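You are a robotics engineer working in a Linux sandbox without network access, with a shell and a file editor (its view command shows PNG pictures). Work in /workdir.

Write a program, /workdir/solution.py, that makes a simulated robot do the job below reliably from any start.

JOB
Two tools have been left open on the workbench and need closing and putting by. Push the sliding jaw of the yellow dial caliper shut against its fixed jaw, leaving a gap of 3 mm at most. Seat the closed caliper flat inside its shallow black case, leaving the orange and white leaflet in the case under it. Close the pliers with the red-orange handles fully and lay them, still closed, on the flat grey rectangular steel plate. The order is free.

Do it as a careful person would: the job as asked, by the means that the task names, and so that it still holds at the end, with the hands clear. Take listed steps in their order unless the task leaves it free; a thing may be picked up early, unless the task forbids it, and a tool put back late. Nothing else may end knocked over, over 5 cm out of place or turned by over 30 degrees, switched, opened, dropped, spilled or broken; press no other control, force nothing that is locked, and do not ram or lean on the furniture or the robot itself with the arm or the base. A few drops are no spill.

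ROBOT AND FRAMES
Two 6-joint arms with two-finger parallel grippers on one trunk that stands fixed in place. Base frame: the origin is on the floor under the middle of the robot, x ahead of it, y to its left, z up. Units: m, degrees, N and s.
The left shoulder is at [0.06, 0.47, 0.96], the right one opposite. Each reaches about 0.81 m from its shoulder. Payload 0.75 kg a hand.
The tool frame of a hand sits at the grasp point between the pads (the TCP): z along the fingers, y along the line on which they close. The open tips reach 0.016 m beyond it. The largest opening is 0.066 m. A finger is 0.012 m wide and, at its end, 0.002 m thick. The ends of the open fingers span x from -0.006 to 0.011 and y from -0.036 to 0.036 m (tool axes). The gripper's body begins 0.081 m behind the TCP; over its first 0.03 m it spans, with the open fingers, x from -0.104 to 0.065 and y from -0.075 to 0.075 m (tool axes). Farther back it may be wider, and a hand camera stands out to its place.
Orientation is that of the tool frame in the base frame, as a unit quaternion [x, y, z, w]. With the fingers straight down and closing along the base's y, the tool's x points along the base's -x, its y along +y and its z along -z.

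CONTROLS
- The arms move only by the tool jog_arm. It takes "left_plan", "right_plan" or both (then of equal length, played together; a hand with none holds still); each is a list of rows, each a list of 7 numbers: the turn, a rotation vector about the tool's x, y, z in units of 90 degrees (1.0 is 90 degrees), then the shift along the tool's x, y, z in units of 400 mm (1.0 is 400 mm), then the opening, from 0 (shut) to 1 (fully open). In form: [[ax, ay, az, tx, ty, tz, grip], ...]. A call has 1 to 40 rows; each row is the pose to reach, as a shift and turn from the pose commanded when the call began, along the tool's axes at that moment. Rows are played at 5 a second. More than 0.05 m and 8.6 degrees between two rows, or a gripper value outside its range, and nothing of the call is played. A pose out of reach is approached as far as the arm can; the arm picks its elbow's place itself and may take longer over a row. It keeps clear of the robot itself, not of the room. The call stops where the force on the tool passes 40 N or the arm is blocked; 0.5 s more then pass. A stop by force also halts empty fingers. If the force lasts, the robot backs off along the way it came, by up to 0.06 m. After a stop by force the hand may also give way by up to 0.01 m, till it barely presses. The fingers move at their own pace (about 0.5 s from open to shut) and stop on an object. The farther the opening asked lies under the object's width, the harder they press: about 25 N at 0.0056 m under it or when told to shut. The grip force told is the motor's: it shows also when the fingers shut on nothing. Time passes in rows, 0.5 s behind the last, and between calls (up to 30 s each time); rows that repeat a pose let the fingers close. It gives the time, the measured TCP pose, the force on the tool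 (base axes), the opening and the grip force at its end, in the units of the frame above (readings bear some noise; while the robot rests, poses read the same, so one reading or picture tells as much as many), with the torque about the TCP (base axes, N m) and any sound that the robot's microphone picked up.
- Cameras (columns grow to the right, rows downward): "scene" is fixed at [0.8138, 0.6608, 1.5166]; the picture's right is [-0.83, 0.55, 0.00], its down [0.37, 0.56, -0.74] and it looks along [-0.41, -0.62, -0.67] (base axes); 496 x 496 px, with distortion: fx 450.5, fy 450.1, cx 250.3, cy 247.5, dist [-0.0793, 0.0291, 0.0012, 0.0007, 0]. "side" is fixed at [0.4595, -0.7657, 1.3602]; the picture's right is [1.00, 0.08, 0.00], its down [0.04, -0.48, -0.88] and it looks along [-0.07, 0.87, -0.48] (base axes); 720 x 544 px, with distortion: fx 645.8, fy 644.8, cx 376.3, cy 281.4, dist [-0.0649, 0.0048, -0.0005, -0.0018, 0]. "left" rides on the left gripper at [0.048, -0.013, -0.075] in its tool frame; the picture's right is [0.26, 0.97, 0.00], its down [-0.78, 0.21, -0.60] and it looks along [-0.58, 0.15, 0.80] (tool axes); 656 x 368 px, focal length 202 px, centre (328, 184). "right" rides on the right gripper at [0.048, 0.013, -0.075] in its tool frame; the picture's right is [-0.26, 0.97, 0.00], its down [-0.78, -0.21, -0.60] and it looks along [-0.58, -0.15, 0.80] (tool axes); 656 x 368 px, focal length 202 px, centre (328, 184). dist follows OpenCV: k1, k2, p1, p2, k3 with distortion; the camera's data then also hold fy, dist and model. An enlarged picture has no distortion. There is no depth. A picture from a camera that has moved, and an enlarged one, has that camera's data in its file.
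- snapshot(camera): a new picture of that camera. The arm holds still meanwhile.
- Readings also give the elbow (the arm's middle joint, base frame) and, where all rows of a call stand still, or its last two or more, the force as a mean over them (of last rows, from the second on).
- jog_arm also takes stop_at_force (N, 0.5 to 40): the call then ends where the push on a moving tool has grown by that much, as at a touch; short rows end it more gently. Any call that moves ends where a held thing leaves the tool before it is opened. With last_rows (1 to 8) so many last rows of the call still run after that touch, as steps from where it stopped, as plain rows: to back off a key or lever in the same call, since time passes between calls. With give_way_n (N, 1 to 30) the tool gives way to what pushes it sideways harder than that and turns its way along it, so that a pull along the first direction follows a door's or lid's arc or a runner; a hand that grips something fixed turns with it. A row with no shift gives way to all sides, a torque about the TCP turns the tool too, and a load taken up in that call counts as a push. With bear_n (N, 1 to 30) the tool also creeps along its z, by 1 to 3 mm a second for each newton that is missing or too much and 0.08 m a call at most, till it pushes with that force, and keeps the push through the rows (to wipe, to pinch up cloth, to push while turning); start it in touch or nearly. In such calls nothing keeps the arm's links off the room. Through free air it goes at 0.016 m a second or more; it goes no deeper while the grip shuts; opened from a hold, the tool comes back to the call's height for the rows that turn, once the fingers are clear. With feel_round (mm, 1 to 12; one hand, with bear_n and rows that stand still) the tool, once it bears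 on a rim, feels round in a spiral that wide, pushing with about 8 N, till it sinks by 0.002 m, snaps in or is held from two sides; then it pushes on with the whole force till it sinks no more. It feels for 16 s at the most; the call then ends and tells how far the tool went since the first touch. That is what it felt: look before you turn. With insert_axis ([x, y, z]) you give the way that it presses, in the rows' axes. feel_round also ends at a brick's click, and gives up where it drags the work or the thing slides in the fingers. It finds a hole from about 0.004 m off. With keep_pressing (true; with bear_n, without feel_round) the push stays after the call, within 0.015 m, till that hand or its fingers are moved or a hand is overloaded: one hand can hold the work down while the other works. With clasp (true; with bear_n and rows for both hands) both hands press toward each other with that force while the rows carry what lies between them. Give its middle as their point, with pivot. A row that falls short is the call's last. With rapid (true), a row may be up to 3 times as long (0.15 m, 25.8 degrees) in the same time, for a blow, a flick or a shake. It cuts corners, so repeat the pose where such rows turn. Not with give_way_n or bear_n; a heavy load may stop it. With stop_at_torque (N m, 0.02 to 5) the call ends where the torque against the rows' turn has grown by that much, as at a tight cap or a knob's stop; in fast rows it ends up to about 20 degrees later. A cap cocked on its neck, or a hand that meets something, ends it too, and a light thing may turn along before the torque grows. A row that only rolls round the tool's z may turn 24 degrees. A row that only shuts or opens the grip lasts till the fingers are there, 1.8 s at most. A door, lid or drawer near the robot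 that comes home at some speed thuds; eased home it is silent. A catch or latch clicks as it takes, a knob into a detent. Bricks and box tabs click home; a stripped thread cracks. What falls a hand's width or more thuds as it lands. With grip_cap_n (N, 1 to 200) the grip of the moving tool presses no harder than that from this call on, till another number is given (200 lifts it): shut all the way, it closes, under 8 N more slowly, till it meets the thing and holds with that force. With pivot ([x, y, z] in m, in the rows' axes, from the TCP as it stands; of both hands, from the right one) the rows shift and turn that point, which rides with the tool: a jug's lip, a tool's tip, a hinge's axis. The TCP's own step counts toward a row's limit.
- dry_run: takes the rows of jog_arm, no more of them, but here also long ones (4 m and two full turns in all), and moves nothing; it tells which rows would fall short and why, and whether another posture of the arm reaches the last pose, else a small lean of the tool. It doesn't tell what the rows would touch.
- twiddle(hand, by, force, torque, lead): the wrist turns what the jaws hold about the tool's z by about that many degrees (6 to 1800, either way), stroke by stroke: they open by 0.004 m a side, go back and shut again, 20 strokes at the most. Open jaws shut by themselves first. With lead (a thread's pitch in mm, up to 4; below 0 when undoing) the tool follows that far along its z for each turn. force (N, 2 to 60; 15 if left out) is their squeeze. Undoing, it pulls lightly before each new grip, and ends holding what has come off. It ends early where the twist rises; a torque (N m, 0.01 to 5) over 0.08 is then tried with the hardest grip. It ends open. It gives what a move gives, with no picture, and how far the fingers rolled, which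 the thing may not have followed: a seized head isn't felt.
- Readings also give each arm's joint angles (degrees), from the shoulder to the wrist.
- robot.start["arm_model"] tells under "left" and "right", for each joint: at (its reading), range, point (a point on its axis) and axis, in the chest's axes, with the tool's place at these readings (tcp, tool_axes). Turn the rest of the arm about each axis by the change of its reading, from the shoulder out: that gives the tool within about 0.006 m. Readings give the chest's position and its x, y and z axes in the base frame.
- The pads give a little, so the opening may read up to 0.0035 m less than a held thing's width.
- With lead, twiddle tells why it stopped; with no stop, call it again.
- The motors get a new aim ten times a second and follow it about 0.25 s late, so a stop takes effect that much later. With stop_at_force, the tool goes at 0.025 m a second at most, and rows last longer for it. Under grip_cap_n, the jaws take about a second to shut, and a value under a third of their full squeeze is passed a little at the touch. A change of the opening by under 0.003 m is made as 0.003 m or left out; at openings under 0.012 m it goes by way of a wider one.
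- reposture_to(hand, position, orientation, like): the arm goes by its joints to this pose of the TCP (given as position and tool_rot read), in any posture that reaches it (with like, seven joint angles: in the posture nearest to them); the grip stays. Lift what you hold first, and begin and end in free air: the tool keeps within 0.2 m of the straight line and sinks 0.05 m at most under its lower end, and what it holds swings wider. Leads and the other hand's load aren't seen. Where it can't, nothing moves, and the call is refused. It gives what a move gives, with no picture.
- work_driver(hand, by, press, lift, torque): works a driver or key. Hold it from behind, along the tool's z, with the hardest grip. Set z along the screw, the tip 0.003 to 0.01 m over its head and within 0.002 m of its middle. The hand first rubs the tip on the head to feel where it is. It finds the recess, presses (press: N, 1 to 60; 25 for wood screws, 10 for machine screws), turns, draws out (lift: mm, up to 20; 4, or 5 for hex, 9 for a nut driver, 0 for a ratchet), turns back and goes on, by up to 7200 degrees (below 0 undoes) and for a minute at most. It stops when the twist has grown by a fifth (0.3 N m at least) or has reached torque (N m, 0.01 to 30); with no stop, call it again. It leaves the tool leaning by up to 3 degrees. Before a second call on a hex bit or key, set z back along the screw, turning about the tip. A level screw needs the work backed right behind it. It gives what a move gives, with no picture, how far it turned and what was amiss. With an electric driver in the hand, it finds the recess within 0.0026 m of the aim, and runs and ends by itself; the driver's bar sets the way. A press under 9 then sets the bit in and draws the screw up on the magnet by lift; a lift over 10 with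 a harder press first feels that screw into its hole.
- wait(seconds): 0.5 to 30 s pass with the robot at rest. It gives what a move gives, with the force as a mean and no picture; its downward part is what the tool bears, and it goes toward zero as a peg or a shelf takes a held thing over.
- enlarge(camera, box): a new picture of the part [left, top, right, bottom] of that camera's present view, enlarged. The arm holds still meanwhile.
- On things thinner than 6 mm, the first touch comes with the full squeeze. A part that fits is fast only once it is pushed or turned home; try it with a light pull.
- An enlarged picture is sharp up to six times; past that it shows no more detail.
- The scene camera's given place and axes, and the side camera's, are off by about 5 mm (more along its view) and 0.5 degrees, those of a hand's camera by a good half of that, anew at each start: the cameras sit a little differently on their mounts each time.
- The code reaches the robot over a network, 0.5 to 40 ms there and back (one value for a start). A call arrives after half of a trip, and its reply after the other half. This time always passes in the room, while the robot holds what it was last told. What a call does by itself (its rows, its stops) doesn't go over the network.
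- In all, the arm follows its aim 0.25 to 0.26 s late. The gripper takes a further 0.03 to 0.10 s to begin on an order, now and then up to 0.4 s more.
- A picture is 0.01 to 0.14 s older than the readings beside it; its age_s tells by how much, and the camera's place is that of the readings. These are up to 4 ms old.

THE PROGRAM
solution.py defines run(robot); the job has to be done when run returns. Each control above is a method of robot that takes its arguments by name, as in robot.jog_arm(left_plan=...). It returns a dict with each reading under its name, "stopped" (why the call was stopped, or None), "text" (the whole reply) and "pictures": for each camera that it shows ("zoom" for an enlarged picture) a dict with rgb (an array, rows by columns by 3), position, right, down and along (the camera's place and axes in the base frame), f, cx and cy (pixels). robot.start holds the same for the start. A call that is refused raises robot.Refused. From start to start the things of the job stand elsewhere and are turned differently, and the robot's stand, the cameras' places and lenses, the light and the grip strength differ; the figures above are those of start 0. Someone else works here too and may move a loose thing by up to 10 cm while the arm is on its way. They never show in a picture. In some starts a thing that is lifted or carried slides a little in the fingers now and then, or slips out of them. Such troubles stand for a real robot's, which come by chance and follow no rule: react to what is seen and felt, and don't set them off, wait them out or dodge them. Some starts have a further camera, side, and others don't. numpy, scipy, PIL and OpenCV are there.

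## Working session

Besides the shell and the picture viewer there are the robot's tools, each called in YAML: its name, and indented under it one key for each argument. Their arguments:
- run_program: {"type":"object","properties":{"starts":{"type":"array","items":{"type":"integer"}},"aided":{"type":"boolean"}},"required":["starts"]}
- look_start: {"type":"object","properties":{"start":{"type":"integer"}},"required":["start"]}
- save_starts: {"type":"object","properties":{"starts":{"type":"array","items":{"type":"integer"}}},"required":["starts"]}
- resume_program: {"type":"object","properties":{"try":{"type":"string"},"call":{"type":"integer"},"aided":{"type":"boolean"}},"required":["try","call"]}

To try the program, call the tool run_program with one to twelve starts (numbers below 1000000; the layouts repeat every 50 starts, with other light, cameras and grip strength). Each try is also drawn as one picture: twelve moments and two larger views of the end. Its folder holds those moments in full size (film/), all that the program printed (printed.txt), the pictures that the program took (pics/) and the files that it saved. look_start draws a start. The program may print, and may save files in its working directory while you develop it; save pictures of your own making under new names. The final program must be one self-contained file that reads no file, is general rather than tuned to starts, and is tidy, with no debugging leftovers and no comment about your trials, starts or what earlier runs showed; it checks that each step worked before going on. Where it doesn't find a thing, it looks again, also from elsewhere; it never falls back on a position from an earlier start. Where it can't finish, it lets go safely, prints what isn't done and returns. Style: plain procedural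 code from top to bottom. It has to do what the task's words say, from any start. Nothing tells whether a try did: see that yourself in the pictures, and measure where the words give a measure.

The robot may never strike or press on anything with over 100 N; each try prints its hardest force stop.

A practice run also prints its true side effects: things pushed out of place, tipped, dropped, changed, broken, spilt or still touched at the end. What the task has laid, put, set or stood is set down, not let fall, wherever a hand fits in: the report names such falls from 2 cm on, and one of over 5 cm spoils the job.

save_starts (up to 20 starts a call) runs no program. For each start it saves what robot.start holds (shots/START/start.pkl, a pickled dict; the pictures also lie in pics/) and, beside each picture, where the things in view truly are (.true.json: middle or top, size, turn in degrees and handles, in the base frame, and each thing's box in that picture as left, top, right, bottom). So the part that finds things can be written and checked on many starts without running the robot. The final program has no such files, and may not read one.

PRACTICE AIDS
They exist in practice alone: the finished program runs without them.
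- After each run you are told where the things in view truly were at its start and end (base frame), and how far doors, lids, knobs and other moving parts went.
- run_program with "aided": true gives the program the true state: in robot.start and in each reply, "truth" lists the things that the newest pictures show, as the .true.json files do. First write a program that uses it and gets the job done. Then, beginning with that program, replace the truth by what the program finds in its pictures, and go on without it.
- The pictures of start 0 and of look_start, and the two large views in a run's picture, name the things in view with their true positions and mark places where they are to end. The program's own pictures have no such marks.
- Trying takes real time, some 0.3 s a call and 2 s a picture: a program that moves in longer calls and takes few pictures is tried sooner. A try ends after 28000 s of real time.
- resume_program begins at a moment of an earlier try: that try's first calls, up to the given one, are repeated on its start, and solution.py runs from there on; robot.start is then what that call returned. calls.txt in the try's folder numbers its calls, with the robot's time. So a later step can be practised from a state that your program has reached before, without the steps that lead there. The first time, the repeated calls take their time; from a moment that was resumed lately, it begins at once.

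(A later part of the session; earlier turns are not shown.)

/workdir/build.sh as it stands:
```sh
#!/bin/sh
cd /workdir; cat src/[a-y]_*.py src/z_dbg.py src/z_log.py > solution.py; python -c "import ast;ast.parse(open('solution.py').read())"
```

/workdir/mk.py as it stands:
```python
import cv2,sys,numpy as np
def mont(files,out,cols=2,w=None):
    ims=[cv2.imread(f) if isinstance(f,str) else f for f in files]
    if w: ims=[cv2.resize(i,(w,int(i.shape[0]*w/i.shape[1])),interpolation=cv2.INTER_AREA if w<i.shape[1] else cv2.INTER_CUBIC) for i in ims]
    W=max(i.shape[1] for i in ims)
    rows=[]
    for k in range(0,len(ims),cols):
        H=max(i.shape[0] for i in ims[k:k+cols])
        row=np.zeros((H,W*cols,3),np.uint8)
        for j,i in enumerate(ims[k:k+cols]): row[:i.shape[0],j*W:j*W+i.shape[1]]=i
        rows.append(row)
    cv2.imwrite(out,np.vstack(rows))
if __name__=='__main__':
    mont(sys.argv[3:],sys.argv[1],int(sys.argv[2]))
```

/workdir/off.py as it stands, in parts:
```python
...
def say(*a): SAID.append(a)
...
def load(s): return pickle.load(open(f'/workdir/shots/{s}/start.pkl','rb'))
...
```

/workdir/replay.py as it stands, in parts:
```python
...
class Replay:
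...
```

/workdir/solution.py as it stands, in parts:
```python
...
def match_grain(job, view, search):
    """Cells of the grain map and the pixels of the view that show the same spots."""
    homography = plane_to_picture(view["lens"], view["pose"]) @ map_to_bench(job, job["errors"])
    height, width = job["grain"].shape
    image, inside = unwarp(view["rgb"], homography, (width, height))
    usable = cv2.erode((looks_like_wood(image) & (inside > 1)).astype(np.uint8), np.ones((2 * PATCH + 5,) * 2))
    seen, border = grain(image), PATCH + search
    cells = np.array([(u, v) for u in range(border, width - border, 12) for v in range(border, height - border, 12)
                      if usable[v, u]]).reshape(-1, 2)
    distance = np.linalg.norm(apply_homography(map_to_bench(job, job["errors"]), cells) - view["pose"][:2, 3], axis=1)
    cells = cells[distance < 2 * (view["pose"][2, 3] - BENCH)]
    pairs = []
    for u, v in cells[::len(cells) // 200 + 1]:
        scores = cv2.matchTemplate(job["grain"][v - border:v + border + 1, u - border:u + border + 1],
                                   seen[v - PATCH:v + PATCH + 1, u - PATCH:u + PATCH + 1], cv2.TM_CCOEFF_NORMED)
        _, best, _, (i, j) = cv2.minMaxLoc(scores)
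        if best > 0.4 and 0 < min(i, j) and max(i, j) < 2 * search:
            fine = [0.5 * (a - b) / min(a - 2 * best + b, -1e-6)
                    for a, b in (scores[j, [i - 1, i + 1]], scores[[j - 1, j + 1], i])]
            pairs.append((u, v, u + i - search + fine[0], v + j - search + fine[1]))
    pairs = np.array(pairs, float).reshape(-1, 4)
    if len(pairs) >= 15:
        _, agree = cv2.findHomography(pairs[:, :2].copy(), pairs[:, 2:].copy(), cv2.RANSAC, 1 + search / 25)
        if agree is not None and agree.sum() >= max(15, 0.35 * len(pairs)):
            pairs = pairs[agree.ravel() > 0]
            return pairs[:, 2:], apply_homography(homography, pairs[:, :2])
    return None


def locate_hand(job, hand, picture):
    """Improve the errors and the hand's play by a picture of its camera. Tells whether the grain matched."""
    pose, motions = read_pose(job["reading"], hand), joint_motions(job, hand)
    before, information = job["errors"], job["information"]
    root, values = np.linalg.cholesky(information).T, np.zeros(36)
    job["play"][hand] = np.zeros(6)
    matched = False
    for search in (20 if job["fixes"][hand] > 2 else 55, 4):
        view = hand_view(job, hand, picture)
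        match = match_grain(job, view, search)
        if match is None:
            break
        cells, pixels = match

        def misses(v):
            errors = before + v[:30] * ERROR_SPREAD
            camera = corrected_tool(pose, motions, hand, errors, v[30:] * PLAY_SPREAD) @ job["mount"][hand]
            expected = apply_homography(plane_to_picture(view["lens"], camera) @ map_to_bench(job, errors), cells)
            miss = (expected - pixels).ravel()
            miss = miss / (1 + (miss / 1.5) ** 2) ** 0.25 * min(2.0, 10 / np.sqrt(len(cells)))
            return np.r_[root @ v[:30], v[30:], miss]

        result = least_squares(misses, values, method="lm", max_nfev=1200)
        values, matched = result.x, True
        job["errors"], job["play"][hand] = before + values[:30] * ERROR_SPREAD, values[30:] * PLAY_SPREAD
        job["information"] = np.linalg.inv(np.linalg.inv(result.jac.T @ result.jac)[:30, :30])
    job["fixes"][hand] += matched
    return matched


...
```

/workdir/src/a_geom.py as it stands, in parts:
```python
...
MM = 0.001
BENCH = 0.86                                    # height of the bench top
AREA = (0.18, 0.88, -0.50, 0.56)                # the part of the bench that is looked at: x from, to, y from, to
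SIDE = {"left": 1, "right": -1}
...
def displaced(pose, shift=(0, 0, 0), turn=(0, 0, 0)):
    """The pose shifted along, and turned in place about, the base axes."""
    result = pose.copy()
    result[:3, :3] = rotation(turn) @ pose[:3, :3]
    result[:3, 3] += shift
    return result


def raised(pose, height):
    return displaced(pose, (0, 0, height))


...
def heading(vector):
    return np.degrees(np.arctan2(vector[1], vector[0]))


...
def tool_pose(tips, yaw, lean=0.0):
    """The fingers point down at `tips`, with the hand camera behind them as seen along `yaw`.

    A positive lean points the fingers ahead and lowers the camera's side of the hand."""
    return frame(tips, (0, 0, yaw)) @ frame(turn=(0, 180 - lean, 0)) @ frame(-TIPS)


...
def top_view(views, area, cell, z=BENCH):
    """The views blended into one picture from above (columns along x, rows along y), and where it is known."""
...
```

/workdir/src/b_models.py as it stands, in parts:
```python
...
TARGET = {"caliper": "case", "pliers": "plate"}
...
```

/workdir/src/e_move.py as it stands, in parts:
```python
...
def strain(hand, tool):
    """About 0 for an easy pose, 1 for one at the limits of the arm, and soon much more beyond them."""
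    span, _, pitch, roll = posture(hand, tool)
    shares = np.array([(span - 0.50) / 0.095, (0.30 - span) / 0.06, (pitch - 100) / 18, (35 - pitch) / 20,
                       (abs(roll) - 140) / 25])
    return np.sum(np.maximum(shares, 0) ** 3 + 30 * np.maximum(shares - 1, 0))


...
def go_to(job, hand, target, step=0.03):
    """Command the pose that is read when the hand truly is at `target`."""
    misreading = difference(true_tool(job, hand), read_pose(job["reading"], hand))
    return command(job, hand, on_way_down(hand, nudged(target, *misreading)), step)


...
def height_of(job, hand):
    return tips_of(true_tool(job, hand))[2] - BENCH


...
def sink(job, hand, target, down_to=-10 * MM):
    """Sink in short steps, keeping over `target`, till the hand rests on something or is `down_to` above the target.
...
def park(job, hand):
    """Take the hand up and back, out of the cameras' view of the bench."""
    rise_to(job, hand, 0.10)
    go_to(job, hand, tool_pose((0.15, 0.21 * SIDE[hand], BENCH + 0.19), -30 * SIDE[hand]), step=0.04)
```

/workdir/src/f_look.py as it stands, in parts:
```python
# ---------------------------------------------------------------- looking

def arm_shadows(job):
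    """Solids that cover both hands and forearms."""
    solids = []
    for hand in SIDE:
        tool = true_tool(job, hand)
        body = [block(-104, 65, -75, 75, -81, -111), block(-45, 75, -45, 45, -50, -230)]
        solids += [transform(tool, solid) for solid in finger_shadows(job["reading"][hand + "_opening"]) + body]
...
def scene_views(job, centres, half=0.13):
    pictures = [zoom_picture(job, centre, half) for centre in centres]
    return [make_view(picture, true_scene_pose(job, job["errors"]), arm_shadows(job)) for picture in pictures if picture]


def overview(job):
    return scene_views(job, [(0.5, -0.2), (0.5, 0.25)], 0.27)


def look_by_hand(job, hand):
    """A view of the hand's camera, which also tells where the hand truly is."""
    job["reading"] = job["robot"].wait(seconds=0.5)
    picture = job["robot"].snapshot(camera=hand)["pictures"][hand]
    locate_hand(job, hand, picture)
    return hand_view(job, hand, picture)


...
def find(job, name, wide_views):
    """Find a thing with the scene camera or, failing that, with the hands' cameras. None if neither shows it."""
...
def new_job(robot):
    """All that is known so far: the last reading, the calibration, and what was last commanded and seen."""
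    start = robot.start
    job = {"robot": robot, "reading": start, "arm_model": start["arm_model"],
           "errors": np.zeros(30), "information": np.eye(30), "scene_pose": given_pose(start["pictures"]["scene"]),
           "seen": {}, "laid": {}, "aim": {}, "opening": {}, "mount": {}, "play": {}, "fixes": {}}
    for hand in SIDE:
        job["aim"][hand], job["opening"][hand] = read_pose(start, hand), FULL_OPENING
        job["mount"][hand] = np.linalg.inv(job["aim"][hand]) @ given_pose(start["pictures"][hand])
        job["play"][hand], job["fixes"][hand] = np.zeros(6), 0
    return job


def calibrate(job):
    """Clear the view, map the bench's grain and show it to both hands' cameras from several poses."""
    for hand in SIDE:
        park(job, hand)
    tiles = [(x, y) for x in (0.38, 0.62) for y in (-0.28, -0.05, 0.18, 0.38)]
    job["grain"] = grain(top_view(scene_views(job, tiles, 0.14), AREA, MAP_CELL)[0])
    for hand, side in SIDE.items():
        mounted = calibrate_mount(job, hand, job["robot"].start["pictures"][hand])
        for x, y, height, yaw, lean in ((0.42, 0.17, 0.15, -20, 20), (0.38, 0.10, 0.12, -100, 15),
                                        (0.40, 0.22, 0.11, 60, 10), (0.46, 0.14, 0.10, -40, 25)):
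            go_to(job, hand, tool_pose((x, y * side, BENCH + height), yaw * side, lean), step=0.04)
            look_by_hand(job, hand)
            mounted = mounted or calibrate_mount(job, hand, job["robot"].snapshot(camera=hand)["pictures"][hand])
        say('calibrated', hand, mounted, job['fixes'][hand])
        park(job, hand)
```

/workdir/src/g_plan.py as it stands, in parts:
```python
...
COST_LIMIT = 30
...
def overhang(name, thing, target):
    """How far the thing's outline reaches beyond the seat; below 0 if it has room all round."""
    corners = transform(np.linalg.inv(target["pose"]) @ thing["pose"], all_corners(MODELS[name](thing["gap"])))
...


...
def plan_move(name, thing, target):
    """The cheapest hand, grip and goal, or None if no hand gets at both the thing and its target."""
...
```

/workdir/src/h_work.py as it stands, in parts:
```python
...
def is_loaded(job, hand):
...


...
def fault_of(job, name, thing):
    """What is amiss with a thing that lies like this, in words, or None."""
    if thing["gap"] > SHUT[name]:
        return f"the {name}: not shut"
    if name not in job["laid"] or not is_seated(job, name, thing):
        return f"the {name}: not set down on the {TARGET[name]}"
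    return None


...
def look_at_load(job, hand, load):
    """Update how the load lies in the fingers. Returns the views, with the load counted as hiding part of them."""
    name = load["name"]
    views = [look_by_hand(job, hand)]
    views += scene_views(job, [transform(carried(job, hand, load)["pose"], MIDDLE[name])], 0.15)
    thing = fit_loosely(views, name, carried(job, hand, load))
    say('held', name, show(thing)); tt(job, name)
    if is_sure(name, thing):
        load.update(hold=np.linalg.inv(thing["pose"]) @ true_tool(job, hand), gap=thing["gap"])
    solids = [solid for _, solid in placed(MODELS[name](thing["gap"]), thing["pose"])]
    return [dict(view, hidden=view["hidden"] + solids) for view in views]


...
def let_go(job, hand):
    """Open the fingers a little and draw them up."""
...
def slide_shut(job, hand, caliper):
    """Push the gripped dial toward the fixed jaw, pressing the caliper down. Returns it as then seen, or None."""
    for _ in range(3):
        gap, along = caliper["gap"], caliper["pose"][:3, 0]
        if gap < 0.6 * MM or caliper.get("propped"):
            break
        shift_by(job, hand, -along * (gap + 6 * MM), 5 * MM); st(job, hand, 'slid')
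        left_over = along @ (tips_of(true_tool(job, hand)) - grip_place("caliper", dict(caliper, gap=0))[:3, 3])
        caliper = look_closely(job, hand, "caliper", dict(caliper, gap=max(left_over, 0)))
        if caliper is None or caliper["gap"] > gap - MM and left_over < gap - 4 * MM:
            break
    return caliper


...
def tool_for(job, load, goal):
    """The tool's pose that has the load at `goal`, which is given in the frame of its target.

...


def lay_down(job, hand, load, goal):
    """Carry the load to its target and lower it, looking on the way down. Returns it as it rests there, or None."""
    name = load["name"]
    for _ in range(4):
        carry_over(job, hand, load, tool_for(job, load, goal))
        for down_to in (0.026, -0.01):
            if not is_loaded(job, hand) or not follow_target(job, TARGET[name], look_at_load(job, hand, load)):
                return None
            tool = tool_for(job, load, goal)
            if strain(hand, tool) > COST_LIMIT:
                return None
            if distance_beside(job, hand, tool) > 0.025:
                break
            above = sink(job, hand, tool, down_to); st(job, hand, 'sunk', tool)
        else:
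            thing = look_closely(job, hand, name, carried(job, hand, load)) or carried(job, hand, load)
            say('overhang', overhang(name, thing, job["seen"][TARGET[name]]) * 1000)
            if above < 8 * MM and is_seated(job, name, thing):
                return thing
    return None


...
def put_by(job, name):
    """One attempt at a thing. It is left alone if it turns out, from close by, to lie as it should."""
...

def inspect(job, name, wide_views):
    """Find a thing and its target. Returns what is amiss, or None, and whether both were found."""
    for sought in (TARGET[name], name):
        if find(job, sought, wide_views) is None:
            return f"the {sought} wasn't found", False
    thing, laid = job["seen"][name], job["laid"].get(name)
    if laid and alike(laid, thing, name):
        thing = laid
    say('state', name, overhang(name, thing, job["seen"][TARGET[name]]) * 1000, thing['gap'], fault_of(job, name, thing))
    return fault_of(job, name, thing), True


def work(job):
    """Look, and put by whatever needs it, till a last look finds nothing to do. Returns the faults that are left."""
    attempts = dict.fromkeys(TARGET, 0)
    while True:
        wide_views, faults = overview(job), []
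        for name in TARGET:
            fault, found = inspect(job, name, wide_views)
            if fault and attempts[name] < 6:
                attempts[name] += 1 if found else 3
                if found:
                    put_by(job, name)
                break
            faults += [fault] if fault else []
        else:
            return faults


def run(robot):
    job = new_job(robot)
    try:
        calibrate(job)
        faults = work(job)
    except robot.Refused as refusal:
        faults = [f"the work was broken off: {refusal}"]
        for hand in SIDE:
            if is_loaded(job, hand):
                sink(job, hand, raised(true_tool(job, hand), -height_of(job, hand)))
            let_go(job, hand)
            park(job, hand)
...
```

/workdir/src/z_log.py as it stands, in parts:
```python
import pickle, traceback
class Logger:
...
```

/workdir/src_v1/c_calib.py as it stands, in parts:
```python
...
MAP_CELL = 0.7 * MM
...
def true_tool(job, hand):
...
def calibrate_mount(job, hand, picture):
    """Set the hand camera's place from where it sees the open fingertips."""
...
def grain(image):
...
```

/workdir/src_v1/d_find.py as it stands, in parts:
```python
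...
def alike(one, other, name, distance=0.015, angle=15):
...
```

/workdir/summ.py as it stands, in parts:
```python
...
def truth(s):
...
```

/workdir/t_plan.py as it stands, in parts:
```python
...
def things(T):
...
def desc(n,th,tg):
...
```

```bash
cd /workdir && grep -h "^calibrated" runs/01[2-5]*/notes.txt | sort | uniq -c; python - <<'E'
p='src/h_work.py'; s=open(p).read()
s=s.replace('''    name = load["name"]
    for _ in range(4):
        carry_over''','''    name = load["name"]
    planned_strain = strain(hand, tool_for(job, load, goal))
    for _ in range(4):
        carry_over''')
s=s.replace('''            if strain(hand, tool) > COST_LIMIT:''','''            if strain(hand, tool) > planned_strain + 4:''')
s=s.replace('''        if gap < 0.6 * MM or caliper.get("propped"):''','''        if gap < 0.8 * MM or caliper.get("propped"):''')
s=s.replace('''-along * (gap + 6 * MM), 5 * MM)''','''-along * (gap + 5 * MM), 5 * MM)''')
a=s.index('def inspect')
s=s[:a]+'''def inspect(job, name, wide_views):
    """Find a thing and its target, and note what is amiss. Tells whether both were found."""
    for sought in (TARGET[name], name):
        if find(job, sought, wide_views) is None:
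            job["faults"][name] = f"the {sought} wasn't found"
            return False
    thing, laid = job["seen"][name], job["laid"].get(name)
    job["faults"][name] = fault_of(job, name, laid if laid and alike(laid, thing, name) else thing)
    say('state', name, overhang(name, laid if laid and alike(laid, thing, name) else thing, job["seen"][TARGET[name]]) * 1000, job["faults"][name])
    return True


def work(job):
    """Look, and put by whatever needs it, till a last look finds nothing to do or the attempts are used up."""
    attempts = dict.fromkeys(TARGET, 6)
    while True:
        wide_views = overview(job)
        for name in TARGET:
            found = inspect(job, name, wide_views)
            if job["faults"][name] and attempts[name] > 0:
                attempts[name] -= 1 if found else 3
                if found:
                    put_by(job, name)
                break
        else:
            return


def back_out(job):
    """Set down whatever is held, right where it is, and take both hands away."""
    for hand in SIDE:
        if is_loaded(job, hand):
            sink(job, hand, raised(true_tool(job, hand), -height_of(job, hand)))
        let_go(job, hand)
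        park(job, hand)


def run(robot):
    job = new_job(robot)
    try:
        if calibrate(job):
            work(job)
        else:
            print("The hands' cameras didn't recognise the bench.")
    except robot.Refused as refusal:
        print("The work was broken off:", refusal)
        back_out(job)
    for name, fault in job["faults"].items():
        print(f"Not done with the {name}: {fault}." if fault else f"The {name}: shut and set down on the {TARGET[name]}.")


'''
s=s.replace('''        return f"the {name}: not shut"
''','''        return "not shut"
''').replace('''        return f"the {name}: not set down on the {TARGET[name]}"''','''        return f"not set down on the {TARGET[name]}"''')
open(p,'w').write(s)
p='src/f_look.py'; s=open(p).read()
s=s.replace('''           "seen": {}, "laid": {}, "aim": {}, "opening": {}, "mount": {}, "play": {}, "fixes": {}}''','''           "aim": {}, "opening": {}, "mount": {}, "play": {}, "fixes": {},
           "seen": {}, "laid": {}, "faults": dict.fromkeys(TARGET, "not begun")}''')
a=s.index('def calibrate(job)')
s=s[:a]+'''def calibrate(job):
    """Clear the view, map the bench's grain and show it to both hands' cameras. Tells whether both recognised it."""
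    for hand in SIDE:
        park(job, hand)
    tiles = [(x, y) for x in (0.38, 0.62) for y in (-0.28, -0.05, 0.18, 0.38)]
    job["grain"] = grain(top_view(scene_views(job, tiles, 0.14), AREA, MAP_CELL)[0])
    for hand, side in SIDE.items():
        mounted = calibrate_mount(job, hand, job["robot"].start["pictures"][hand])
        for x, y, height, yaw, lean in CALIBRATION_POSES * 2:
            if job["fixes"][hand] < len(CALIBRATION_POSES):
                go_to(job, hand, tool_pose((x, y * side, BENCH + height), yaw * side, lean), step=0.04)
                look_by_hand(job, hand)
                mounted = mounted or calibrate_mount(job, hand, job["robot"].snapshot(camera=hand)["pictures"][hand])
        say('calibrated', hand, mounted, job['fixes'][hand])
        park(job, hand)
    return min(job["fixes"].values()) > 0


'''
s=s.replace('''# ---------------------------------------------------------------- looking

''','''# ---------------------------------------------------------------- looking

# x, y, height, yaw and lean of the left hand; the right one's are mirrored
CALIBRATION_POSES = [(0.42, 0.17, 0.15, -20, 20), (0.38, 0.10, 0.12, -100, 15),
                     (0.40, 0.22, 0.11, 60, 10), (0.46, 0.14, 0.10, -40, 25)]


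''')
open(p,'w').write(s)
E
./build.sh; cat > t_margin.py <<'E'
from t_plan import *
rng=np.random.default_rng(0); C={'caliper':[],'pliers':[]}
for s in range(40):
    d=things(truth(s))
    for n in C:
        if TARGET[n] not in d: continue
        for k in range(3):
            a=rng.uniform(0,6.28); th=dict(d[n],pose=displaced(d[n]['pose'],(0.1*np.cos(a),0.1*np.sin(a),0),(0,0,rng.uniform(-15,15))))
            p=plan_move(n,th,d[TARGET[n]]); c=p['cost'] if p else 99; C[n].append(c)
            if c>6: print(s,n,np.round(th['pose'][:2,3],2),round(heading(th['pose'][:,0])),desc(n,th,d[TARGET[n]])[1])
for n in C: print(n,len(C[n]),np.round(np.percentile(C[n],[50,90,97,100]),1))
E
timeout 550 python t_margin.py
```

```text
      1 calibrated left True 3
     33 calibrated left True 4
      4 calibrated right True 2
      2 calibrated right True 3
     28 calibrated right True 4
1 pliers [0.56 0.11] -117 13.5 l (0, 33) sp 0.619 0.588 ov -3 mid -0,-0 x 0.74 y 0.29
15 pliers [ 0.46 -0.01] -159  7.3 l (180, 42) sp 0.606 0.554 ov -3 mid -0,0 x 0.73 y 0.36
28 caliper [0.47 0.  ] -80  9.1 r (180, 40) sp 0.608 0.578
33 pliers [0.21 0.36] 129 14.6 l (180, -15) sp 0.311 0.612 ov 34 mid 30,20 x 0.71 y 0.23
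caliper 111 [0.4 1.1 2.  9.1]
pliers 120 [ 1.5  4.1  5.4 14.6]
```

```bash
cd /workdir; grep -H "^calibrated.* [123]$" runs/01[2-5]*/notes.txt; cat rp.py; cat replay.py | head -40; cat off.py
```

```text
runs/012_start19/notes.txt:calibrated right True 2
runs/013_start8/notes.txt:calibrated right True 3
runs/014_start11/notes.txt:calibrated right True 2
runs/014_start12/notes.txt:calibrated left True 3
runs/014_start16/notes.txt:calibrated right True 3
runs/014_start20/notes.txt:calibrated right True 2
runs/015_start20/notes.txt:calibrated right True 2
import sys,pickle,numpy as np,glob
from replay import Replay
from mk import mont
def replay(run,src=None):
    """returns namespace and list of fits (call index,name,views,guess,result,truth)"""
    ns={}; exec(open(src or run+'/solution.py').read(),ns); fits=[]; R=Replay(run); f0=ns['fit_thing']
    def ft(views,name,guess,*a,**k):
        r=f0(views,name,guess,*a,**k); tru=R.log[R.i][2].get('truth')
        fits.append(dict(i=R.i,name=name,views=[dict(v,maps={}) for v in views],guess=guess,result=r,truth=tru)); return r
    ns['fit_thing']=ft
    try: ns['run'](R)
    except SystemExit as e: print(e)
    pickle.dump(fits,open(run+'/fits.pkl','wb'))
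    return ns,fits
if __name__=='__main__':
    for r in sys.argv[1:]:
        ns,f=replay(r); print(r,[(x['i'],x['name']) for x in f])
"""replay.py RUN [exp file]: run solution source against the logged replies"""
import sys,pickle,glob,numpy as np
class Replay:
    class Refused(Exception): pass
        s.log=pickle.load(open(path+'/log.pkl','rb')); s.start=s.log[0][2]; s.i=0
    def __getattr__(s,name):
        def f(**k):
            s.i+=1
            if s.i>=len(s.log): raise SystemExit('log ended')
            n,a,r=s.log[s.i]
            if n!=name: raise SystemExit(f'diverged at {s.i}: {name} vs logged {n}')
            if isinstance(r,str): raise s.Refused(r)
            return r
        return f
import glob,pickle,time,json,sys
exec(''.join(open(f).read() for f in sorted(glob.glob('/workdir/src/[a-y]_*.py'))))
SAID=[]
def say(*a): SAID.append(a)
def st(*a): pass
tt=show=st
np.set_printoptions(precision=2,suppress=True,linewidth=170)
def overlay(view,model,scale=2,crop=True):
    s=outline_samples(view,model); px=sample_pixels(view,s,all_corners(model))
    im=cv2.resize(view['rgb'][:,:,::-1],None,fx=scale,fy=scale,interpolation=cv2.INTER_CUBIC); im=(255*(im/255)**0.7).astype(np.uint8)
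    for p in (px+0.5)*scale-0.5: cv2.circle(im,(int(p[0]*16),int(p[1]*16)),14,(255,255,0),-1,cv2.LINE_AA,4)
    if crop and len(px):
        a=np.maximum((px.min(0)-12)*scale,0).astype(int); b=((px.max(0)+12)*scale).astype(int); im=im[a[1]:b[1],a[0]:b[0]]
    return im
def load(s): return pickle.load(open(f'/workdir/shots/{s}/start.pkl','rb'))
def new_job_off(r):
    job={'reading':r,'arm_model':r['arm_model'],'errors':np.zeros(30),'information':np.eye(30),'play':{h:np.zeros(6) for h in SIDE},'fixes':{h:0 for h in SIDE},'scene_pose':given_pose(r['pictures']['scene']),'mount':{h:np.linalg.inv(read_pose(r,h))@given_pose(r['pictures'][h]) for h in SIDE}}
    return job
```

```bash
cd /workdir && cat > t_grain.py <<'E'
import sys,pickle,numpy as np,cv2
from replay import Replay
ims=[]
for run in sys.argv[1:]:
    src=open('runs/'+run+'/solution.py').read().replace("    if len(pairs) >= 15:\n","    STAT.append([search,len(cells[::len(cells) // 200 + 1]),len(pairs),0])\n    if len(pairs) >= 15:\n").replace("        if agree is not None and agree.sum()","        STAT[-1][3]=0 if agree is None else int(agree.sum())\n        if agree is not None and agree.sum()")
    ns={'STAT':[]}; exec(src,ns); R=Replay('runs/'+run); f0=ns['locate_hand']; out=[]
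    def lh(job,hand,pic):
        n=len(ns['STAT']); m=f0(job,hand,pic); out.append(hand[0]+('+' if m else '-')+','.join(map(str,ns['STAT'][n][1:])))
        if not m and len(ims)<4: ims.append(pic['rgb'][:,:,::-1])
        return m
    ns['locate_hand']=lh
    try: ns['run'](R)
    except SystemExit as e: print(e)
    print(run,' '.join(out))
while len(ims)<4: ims.append(np.zeros_like(ims[0]))
cv2.imwrite('v/a.png',np.vstack([np.hstack(ims[:2]),np.hstack(ims[2:])]))
E
timeout 550 python t_grain.py 014_start11 014_start20 014_start12 012_start19 014_start10
```

```text
Done: the caliper lies shut in its case and the pliers lie shut on the plate.
014_start11 l+187,183,111 l+196,185,140 l+181,170,139 l+191,159,95 r-199,164,55 r+193,170,87 r+173,147,97 r-194,170,58 r+193,173,127 r+142,125,94 r+87,70,50 r+160,97,50 r+190,81,45 r+189,83,33 r+173,55,23 r-174,54,18 r+190,98,50 l+187,177,159 l+129,125,120 l+72,71,68 l+183,175,168 l+71,70,68 l+198,184,178 l+173,105,64 l+158,140,85 l+68,63,41 l+116,111,75
Done: the caliper lies shut in its case and the pliers lie shut on the plate.
014_start20 l+178,153,65 l+180,168,101 l+185,172,118 l+170,116,54 r-197,136,37 r+173,143,76 r+184,132,83 r-197,158,46 r+162,154,114 r+142,137,119 r+67,65,52 r+153,131,96 r+171,97,70 r+128,111,94 r+106,98,87 r+117,107,96 r+148,134,104 l+162,135,111 l+101,93,89 l+39,31,28 l+111,106,97 l+44,35,34 l+186,139,109 l+192,84,72 l+77,63,44 l+22,21,15 l+91,59,37
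Done: the caliper lies shut in its case and the pliers lie shut on the plate.
014_start12 l-185,142,42 l+186,169,93 l+188,181,135 l+195,178,82 r+192,165,61 r+178,163,106 r+182,171,119 r+187,131,81 r+198,185,169 r+130,79,62 r+167,139,102 r+184,153,123 r+37,27,23 r+143,102,66 r+162,112,73 r+185,142,110 r+77,70,57 r+187,146,108 l+167,133,95 l+161,142,120 l+74,68,59 l+144,132,107 l+135,61,41 l+166,101,80 l+57,39,30 l+103,61,41
Done: the caliper lies shut in its case and the pliers lie shut on the plate.
012_start19 l+179,169,118 l+178,176,141 l+194,173,119 l+193,158,134 r-188,146,46 r-180,126,31 r+175,147,106 r+181,173,93 r+188,167,113 r+109,99,75 r+73,72,71 r+187,149,104 r+167,142,111 r+119,109,97 r+105,105,97 r+138,122,112 l+176,163,133 l+154,152,137 l+35,28,20 l+137,135,117 l+134,55,40 l+106,85,71 l+27,18,15 l+109,97,85
Done: the caliper lies shut in its case and the pliers lie shut on the plate.
014_start10 l+192,172,108 l+178,169,130 l+184,170,111 l+191,146,113 r+190,167,91 r+194,178,128 r+154,148,139 r+178,136,88 r+171,143,126 r+192,186,170 r+75,72,68 r+153,124,98 r+147,125,104 r+137,125,107 r+149,134,114 r+180,168,143 l+196,171,154 l+105,95,85 l+35,28,19 l+193,172,161 l+111,100,82 l+123,114,72 l-33,30,14 l+133,121,66
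```

View /workdir/v/a.png

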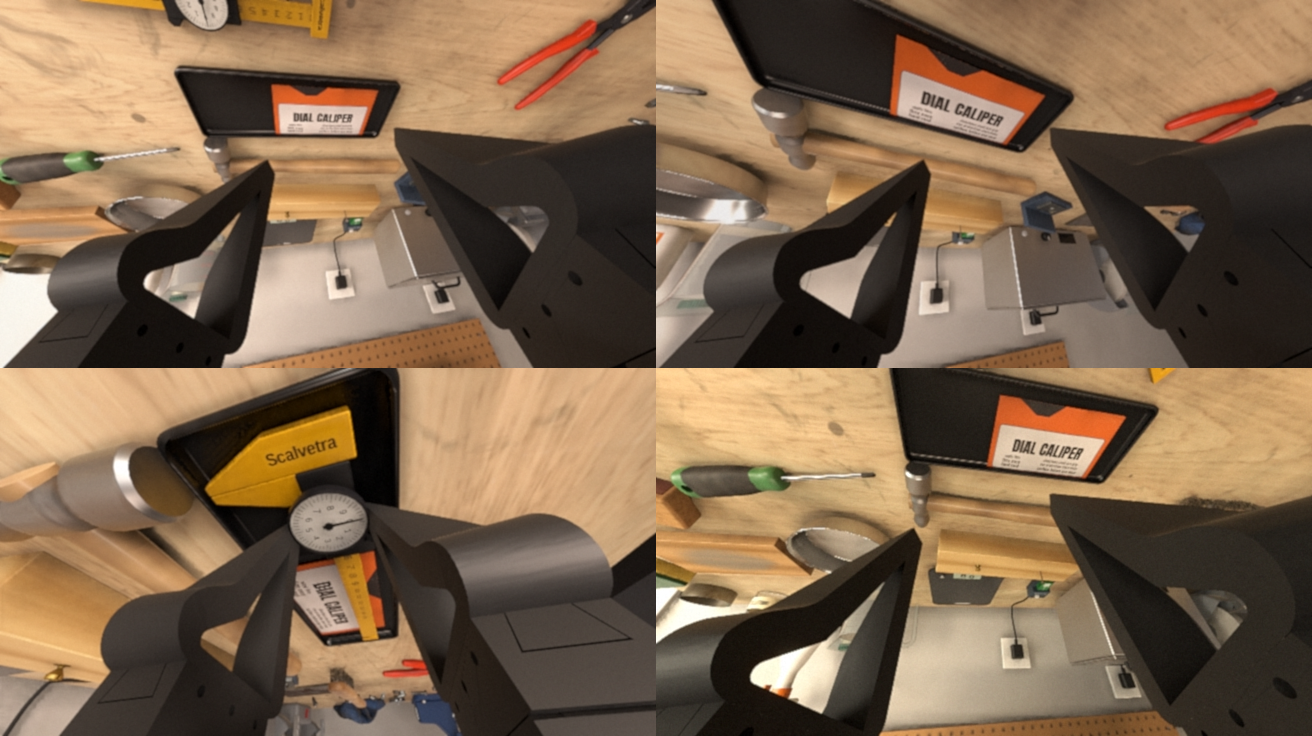

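```bash
cd /workdir && ls -la . src && wc -l src/*.py && cat build.sh
```

```text
.:
total 213084
drwxr-xr-x  9 agent agent      4096 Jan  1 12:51 .
drwxr-xr-x 22 root  root       4096 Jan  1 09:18 ..
-rw-r--r--  1 agent agent       771 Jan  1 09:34 base.py
-rwxr-xr-x  1 agent agent       144 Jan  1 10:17 build.sh
-rw-r--r--  1 agent agent      2346 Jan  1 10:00 exp1.py
-rw-r--r--  1 agent agent      2829 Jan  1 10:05 exp2.py
-rw-r--r--  1 agent agent      1946 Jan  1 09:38 fiterr.py
-rw-r--r--  1 agent agent       670 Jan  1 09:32 mk.py
-rw-r--r--  1 agent agent       620 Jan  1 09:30 mont.py
-rw-r--r--  1 agent agent      1174 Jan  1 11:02 off.py
-rw-r--r--  1 agent agent       285 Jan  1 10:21 ov.py
drwxr-xr-x  2 agent agent      4096 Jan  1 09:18 pics
-rw-r--r--  1 agent agent      1333 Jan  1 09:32 rect.py
-rw-r--r--  1 agent agent       606 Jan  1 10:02 replay.py
-rw-r--r--  1 agent agent       795 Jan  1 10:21 rp.py
-rw-r--r--  1 agent agent      1398 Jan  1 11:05 rs.py
drwxr-xr-x 51 agent agent      4096 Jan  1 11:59 runs
drwxr-xr-x 42 agent agent      4096 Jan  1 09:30 shots
-rw-r--r--  1 agent agent     64076 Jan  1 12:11 solution.py
drwxr-xr-x  2 agent agent      4096 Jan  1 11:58 src
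drwxr-xr-x  2 agent agent      4096 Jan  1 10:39 src_v1
drwxr-xr-x  3 agent agent      4096 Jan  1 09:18 start0
-rw-r--r--  1 agent agent      2164 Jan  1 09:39 stic.py
-rw-r--r--  1 agent agent       946 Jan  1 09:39 stic2.py
-rw-r--r--  1 agent agent      1089 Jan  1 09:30 summ.py
-rw-r--r--  1 agent agent      1822 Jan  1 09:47 t_cal.py
-rw-r--r--  1 agent agent       633 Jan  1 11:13 t_calls.py
-rw-r--r--  1 agent agent       660 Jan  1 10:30 t_feat.py
-rw-r--r--  1 agent agent      1017 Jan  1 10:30 t_find.py
-rw-r--r--  1 agent agent      1416 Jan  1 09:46 t_finger.py
-rw-r--r--  1 agent agent      2538 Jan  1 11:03 t_gap.py
-rw-r--r--  1 agent agent      1006 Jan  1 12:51 t_grain.py
-rw-r--r--  1 agent agent       694 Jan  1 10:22 t_lag.py
-rw-r--r--  1 agent agent       629 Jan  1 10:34 t_like.py
-rw-r--r--  1 agent agent       458 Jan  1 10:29 t_loose.py
-rw-r--r--  1 agent agent       624 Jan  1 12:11 t_margin.py
-rw-r--r--  1 agent agent       407 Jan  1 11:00 t_ov.py
-rw-r--r--  1 agent agent       876 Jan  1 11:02 t_ov2.py
-rw-r--r--  1 agent agent      1102 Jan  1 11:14 t_plan.py
-rw-r--r--  1 agent agent       426 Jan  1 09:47 t_shape.py
-rw-r--r--  1 agent agent      3292 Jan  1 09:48 t_shape2.py
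-rw-r--r--  1 agent agent      2666 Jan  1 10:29 t_shape3.py
-rw-r--r--  1 agent agent       368 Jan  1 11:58 t_slip.py
-rw-r--r--  1 agent agent       627 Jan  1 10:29 t_top.py
-rw-r--r--  1 agent agent      3591 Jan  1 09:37 truepose.py
drwxr-xr-x  2 agent agent      4096 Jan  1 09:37 v
-rw-r--r--  1 agent agent 217945913 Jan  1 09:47 views.pkl

src:
total 92
drwxr-xr-x 2 agent agent  4096 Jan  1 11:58 .
drwxr-xr-x 9 agent agent  4096 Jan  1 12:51 ..
-rw-r--r-- 1 agent agent  6172 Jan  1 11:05 a_geom.py
-rw-r--r-- 1 agent agent 13028 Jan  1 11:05 b_models.py
-rw-r--r-- 1 agent agent  7268 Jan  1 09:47 c_calib.py
-rw-r--r-- 1 agent agent  4050 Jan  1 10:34 d_find.py
-rw-r--r-- 1 agent agent  7371 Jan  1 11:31 e_move.py
-rw-r--r-- 1 agent agent  6435 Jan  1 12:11 f_look.py
-rw-r--r-- 1 agent agent  3588 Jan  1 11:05 g_plan.py
-rw-r--r-- 1 agent agent 13811 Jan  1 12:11 h_work.py
-rw-r--r-- 1 agent agent   945 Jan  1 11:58 x_inject.txt
-rw-r--r-- 1 agent agent  1315 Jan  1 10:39 z_dbg.py
-rw-r--r-- 1 agent agent  1038 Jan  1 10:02 z_log.py
  156 src/a_geom.py
  241 src/b_models.py
  143 src/c_calib.py
   78 src/d_find.py
  155 src/e_move.py
  136 src/f_look.py
   76 src/g_plan.py
  294 src/h_work.py
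   16 src/z_dbg.py
   24 src/z_log.py
 1319 total
#!/bin/sh
cd /workdir; cat src/[a-y]_*.py src/z_dbg.py src/z_log.py > solution.py; python -c "import ast;ast.parse(open('solution.py').read())"
```

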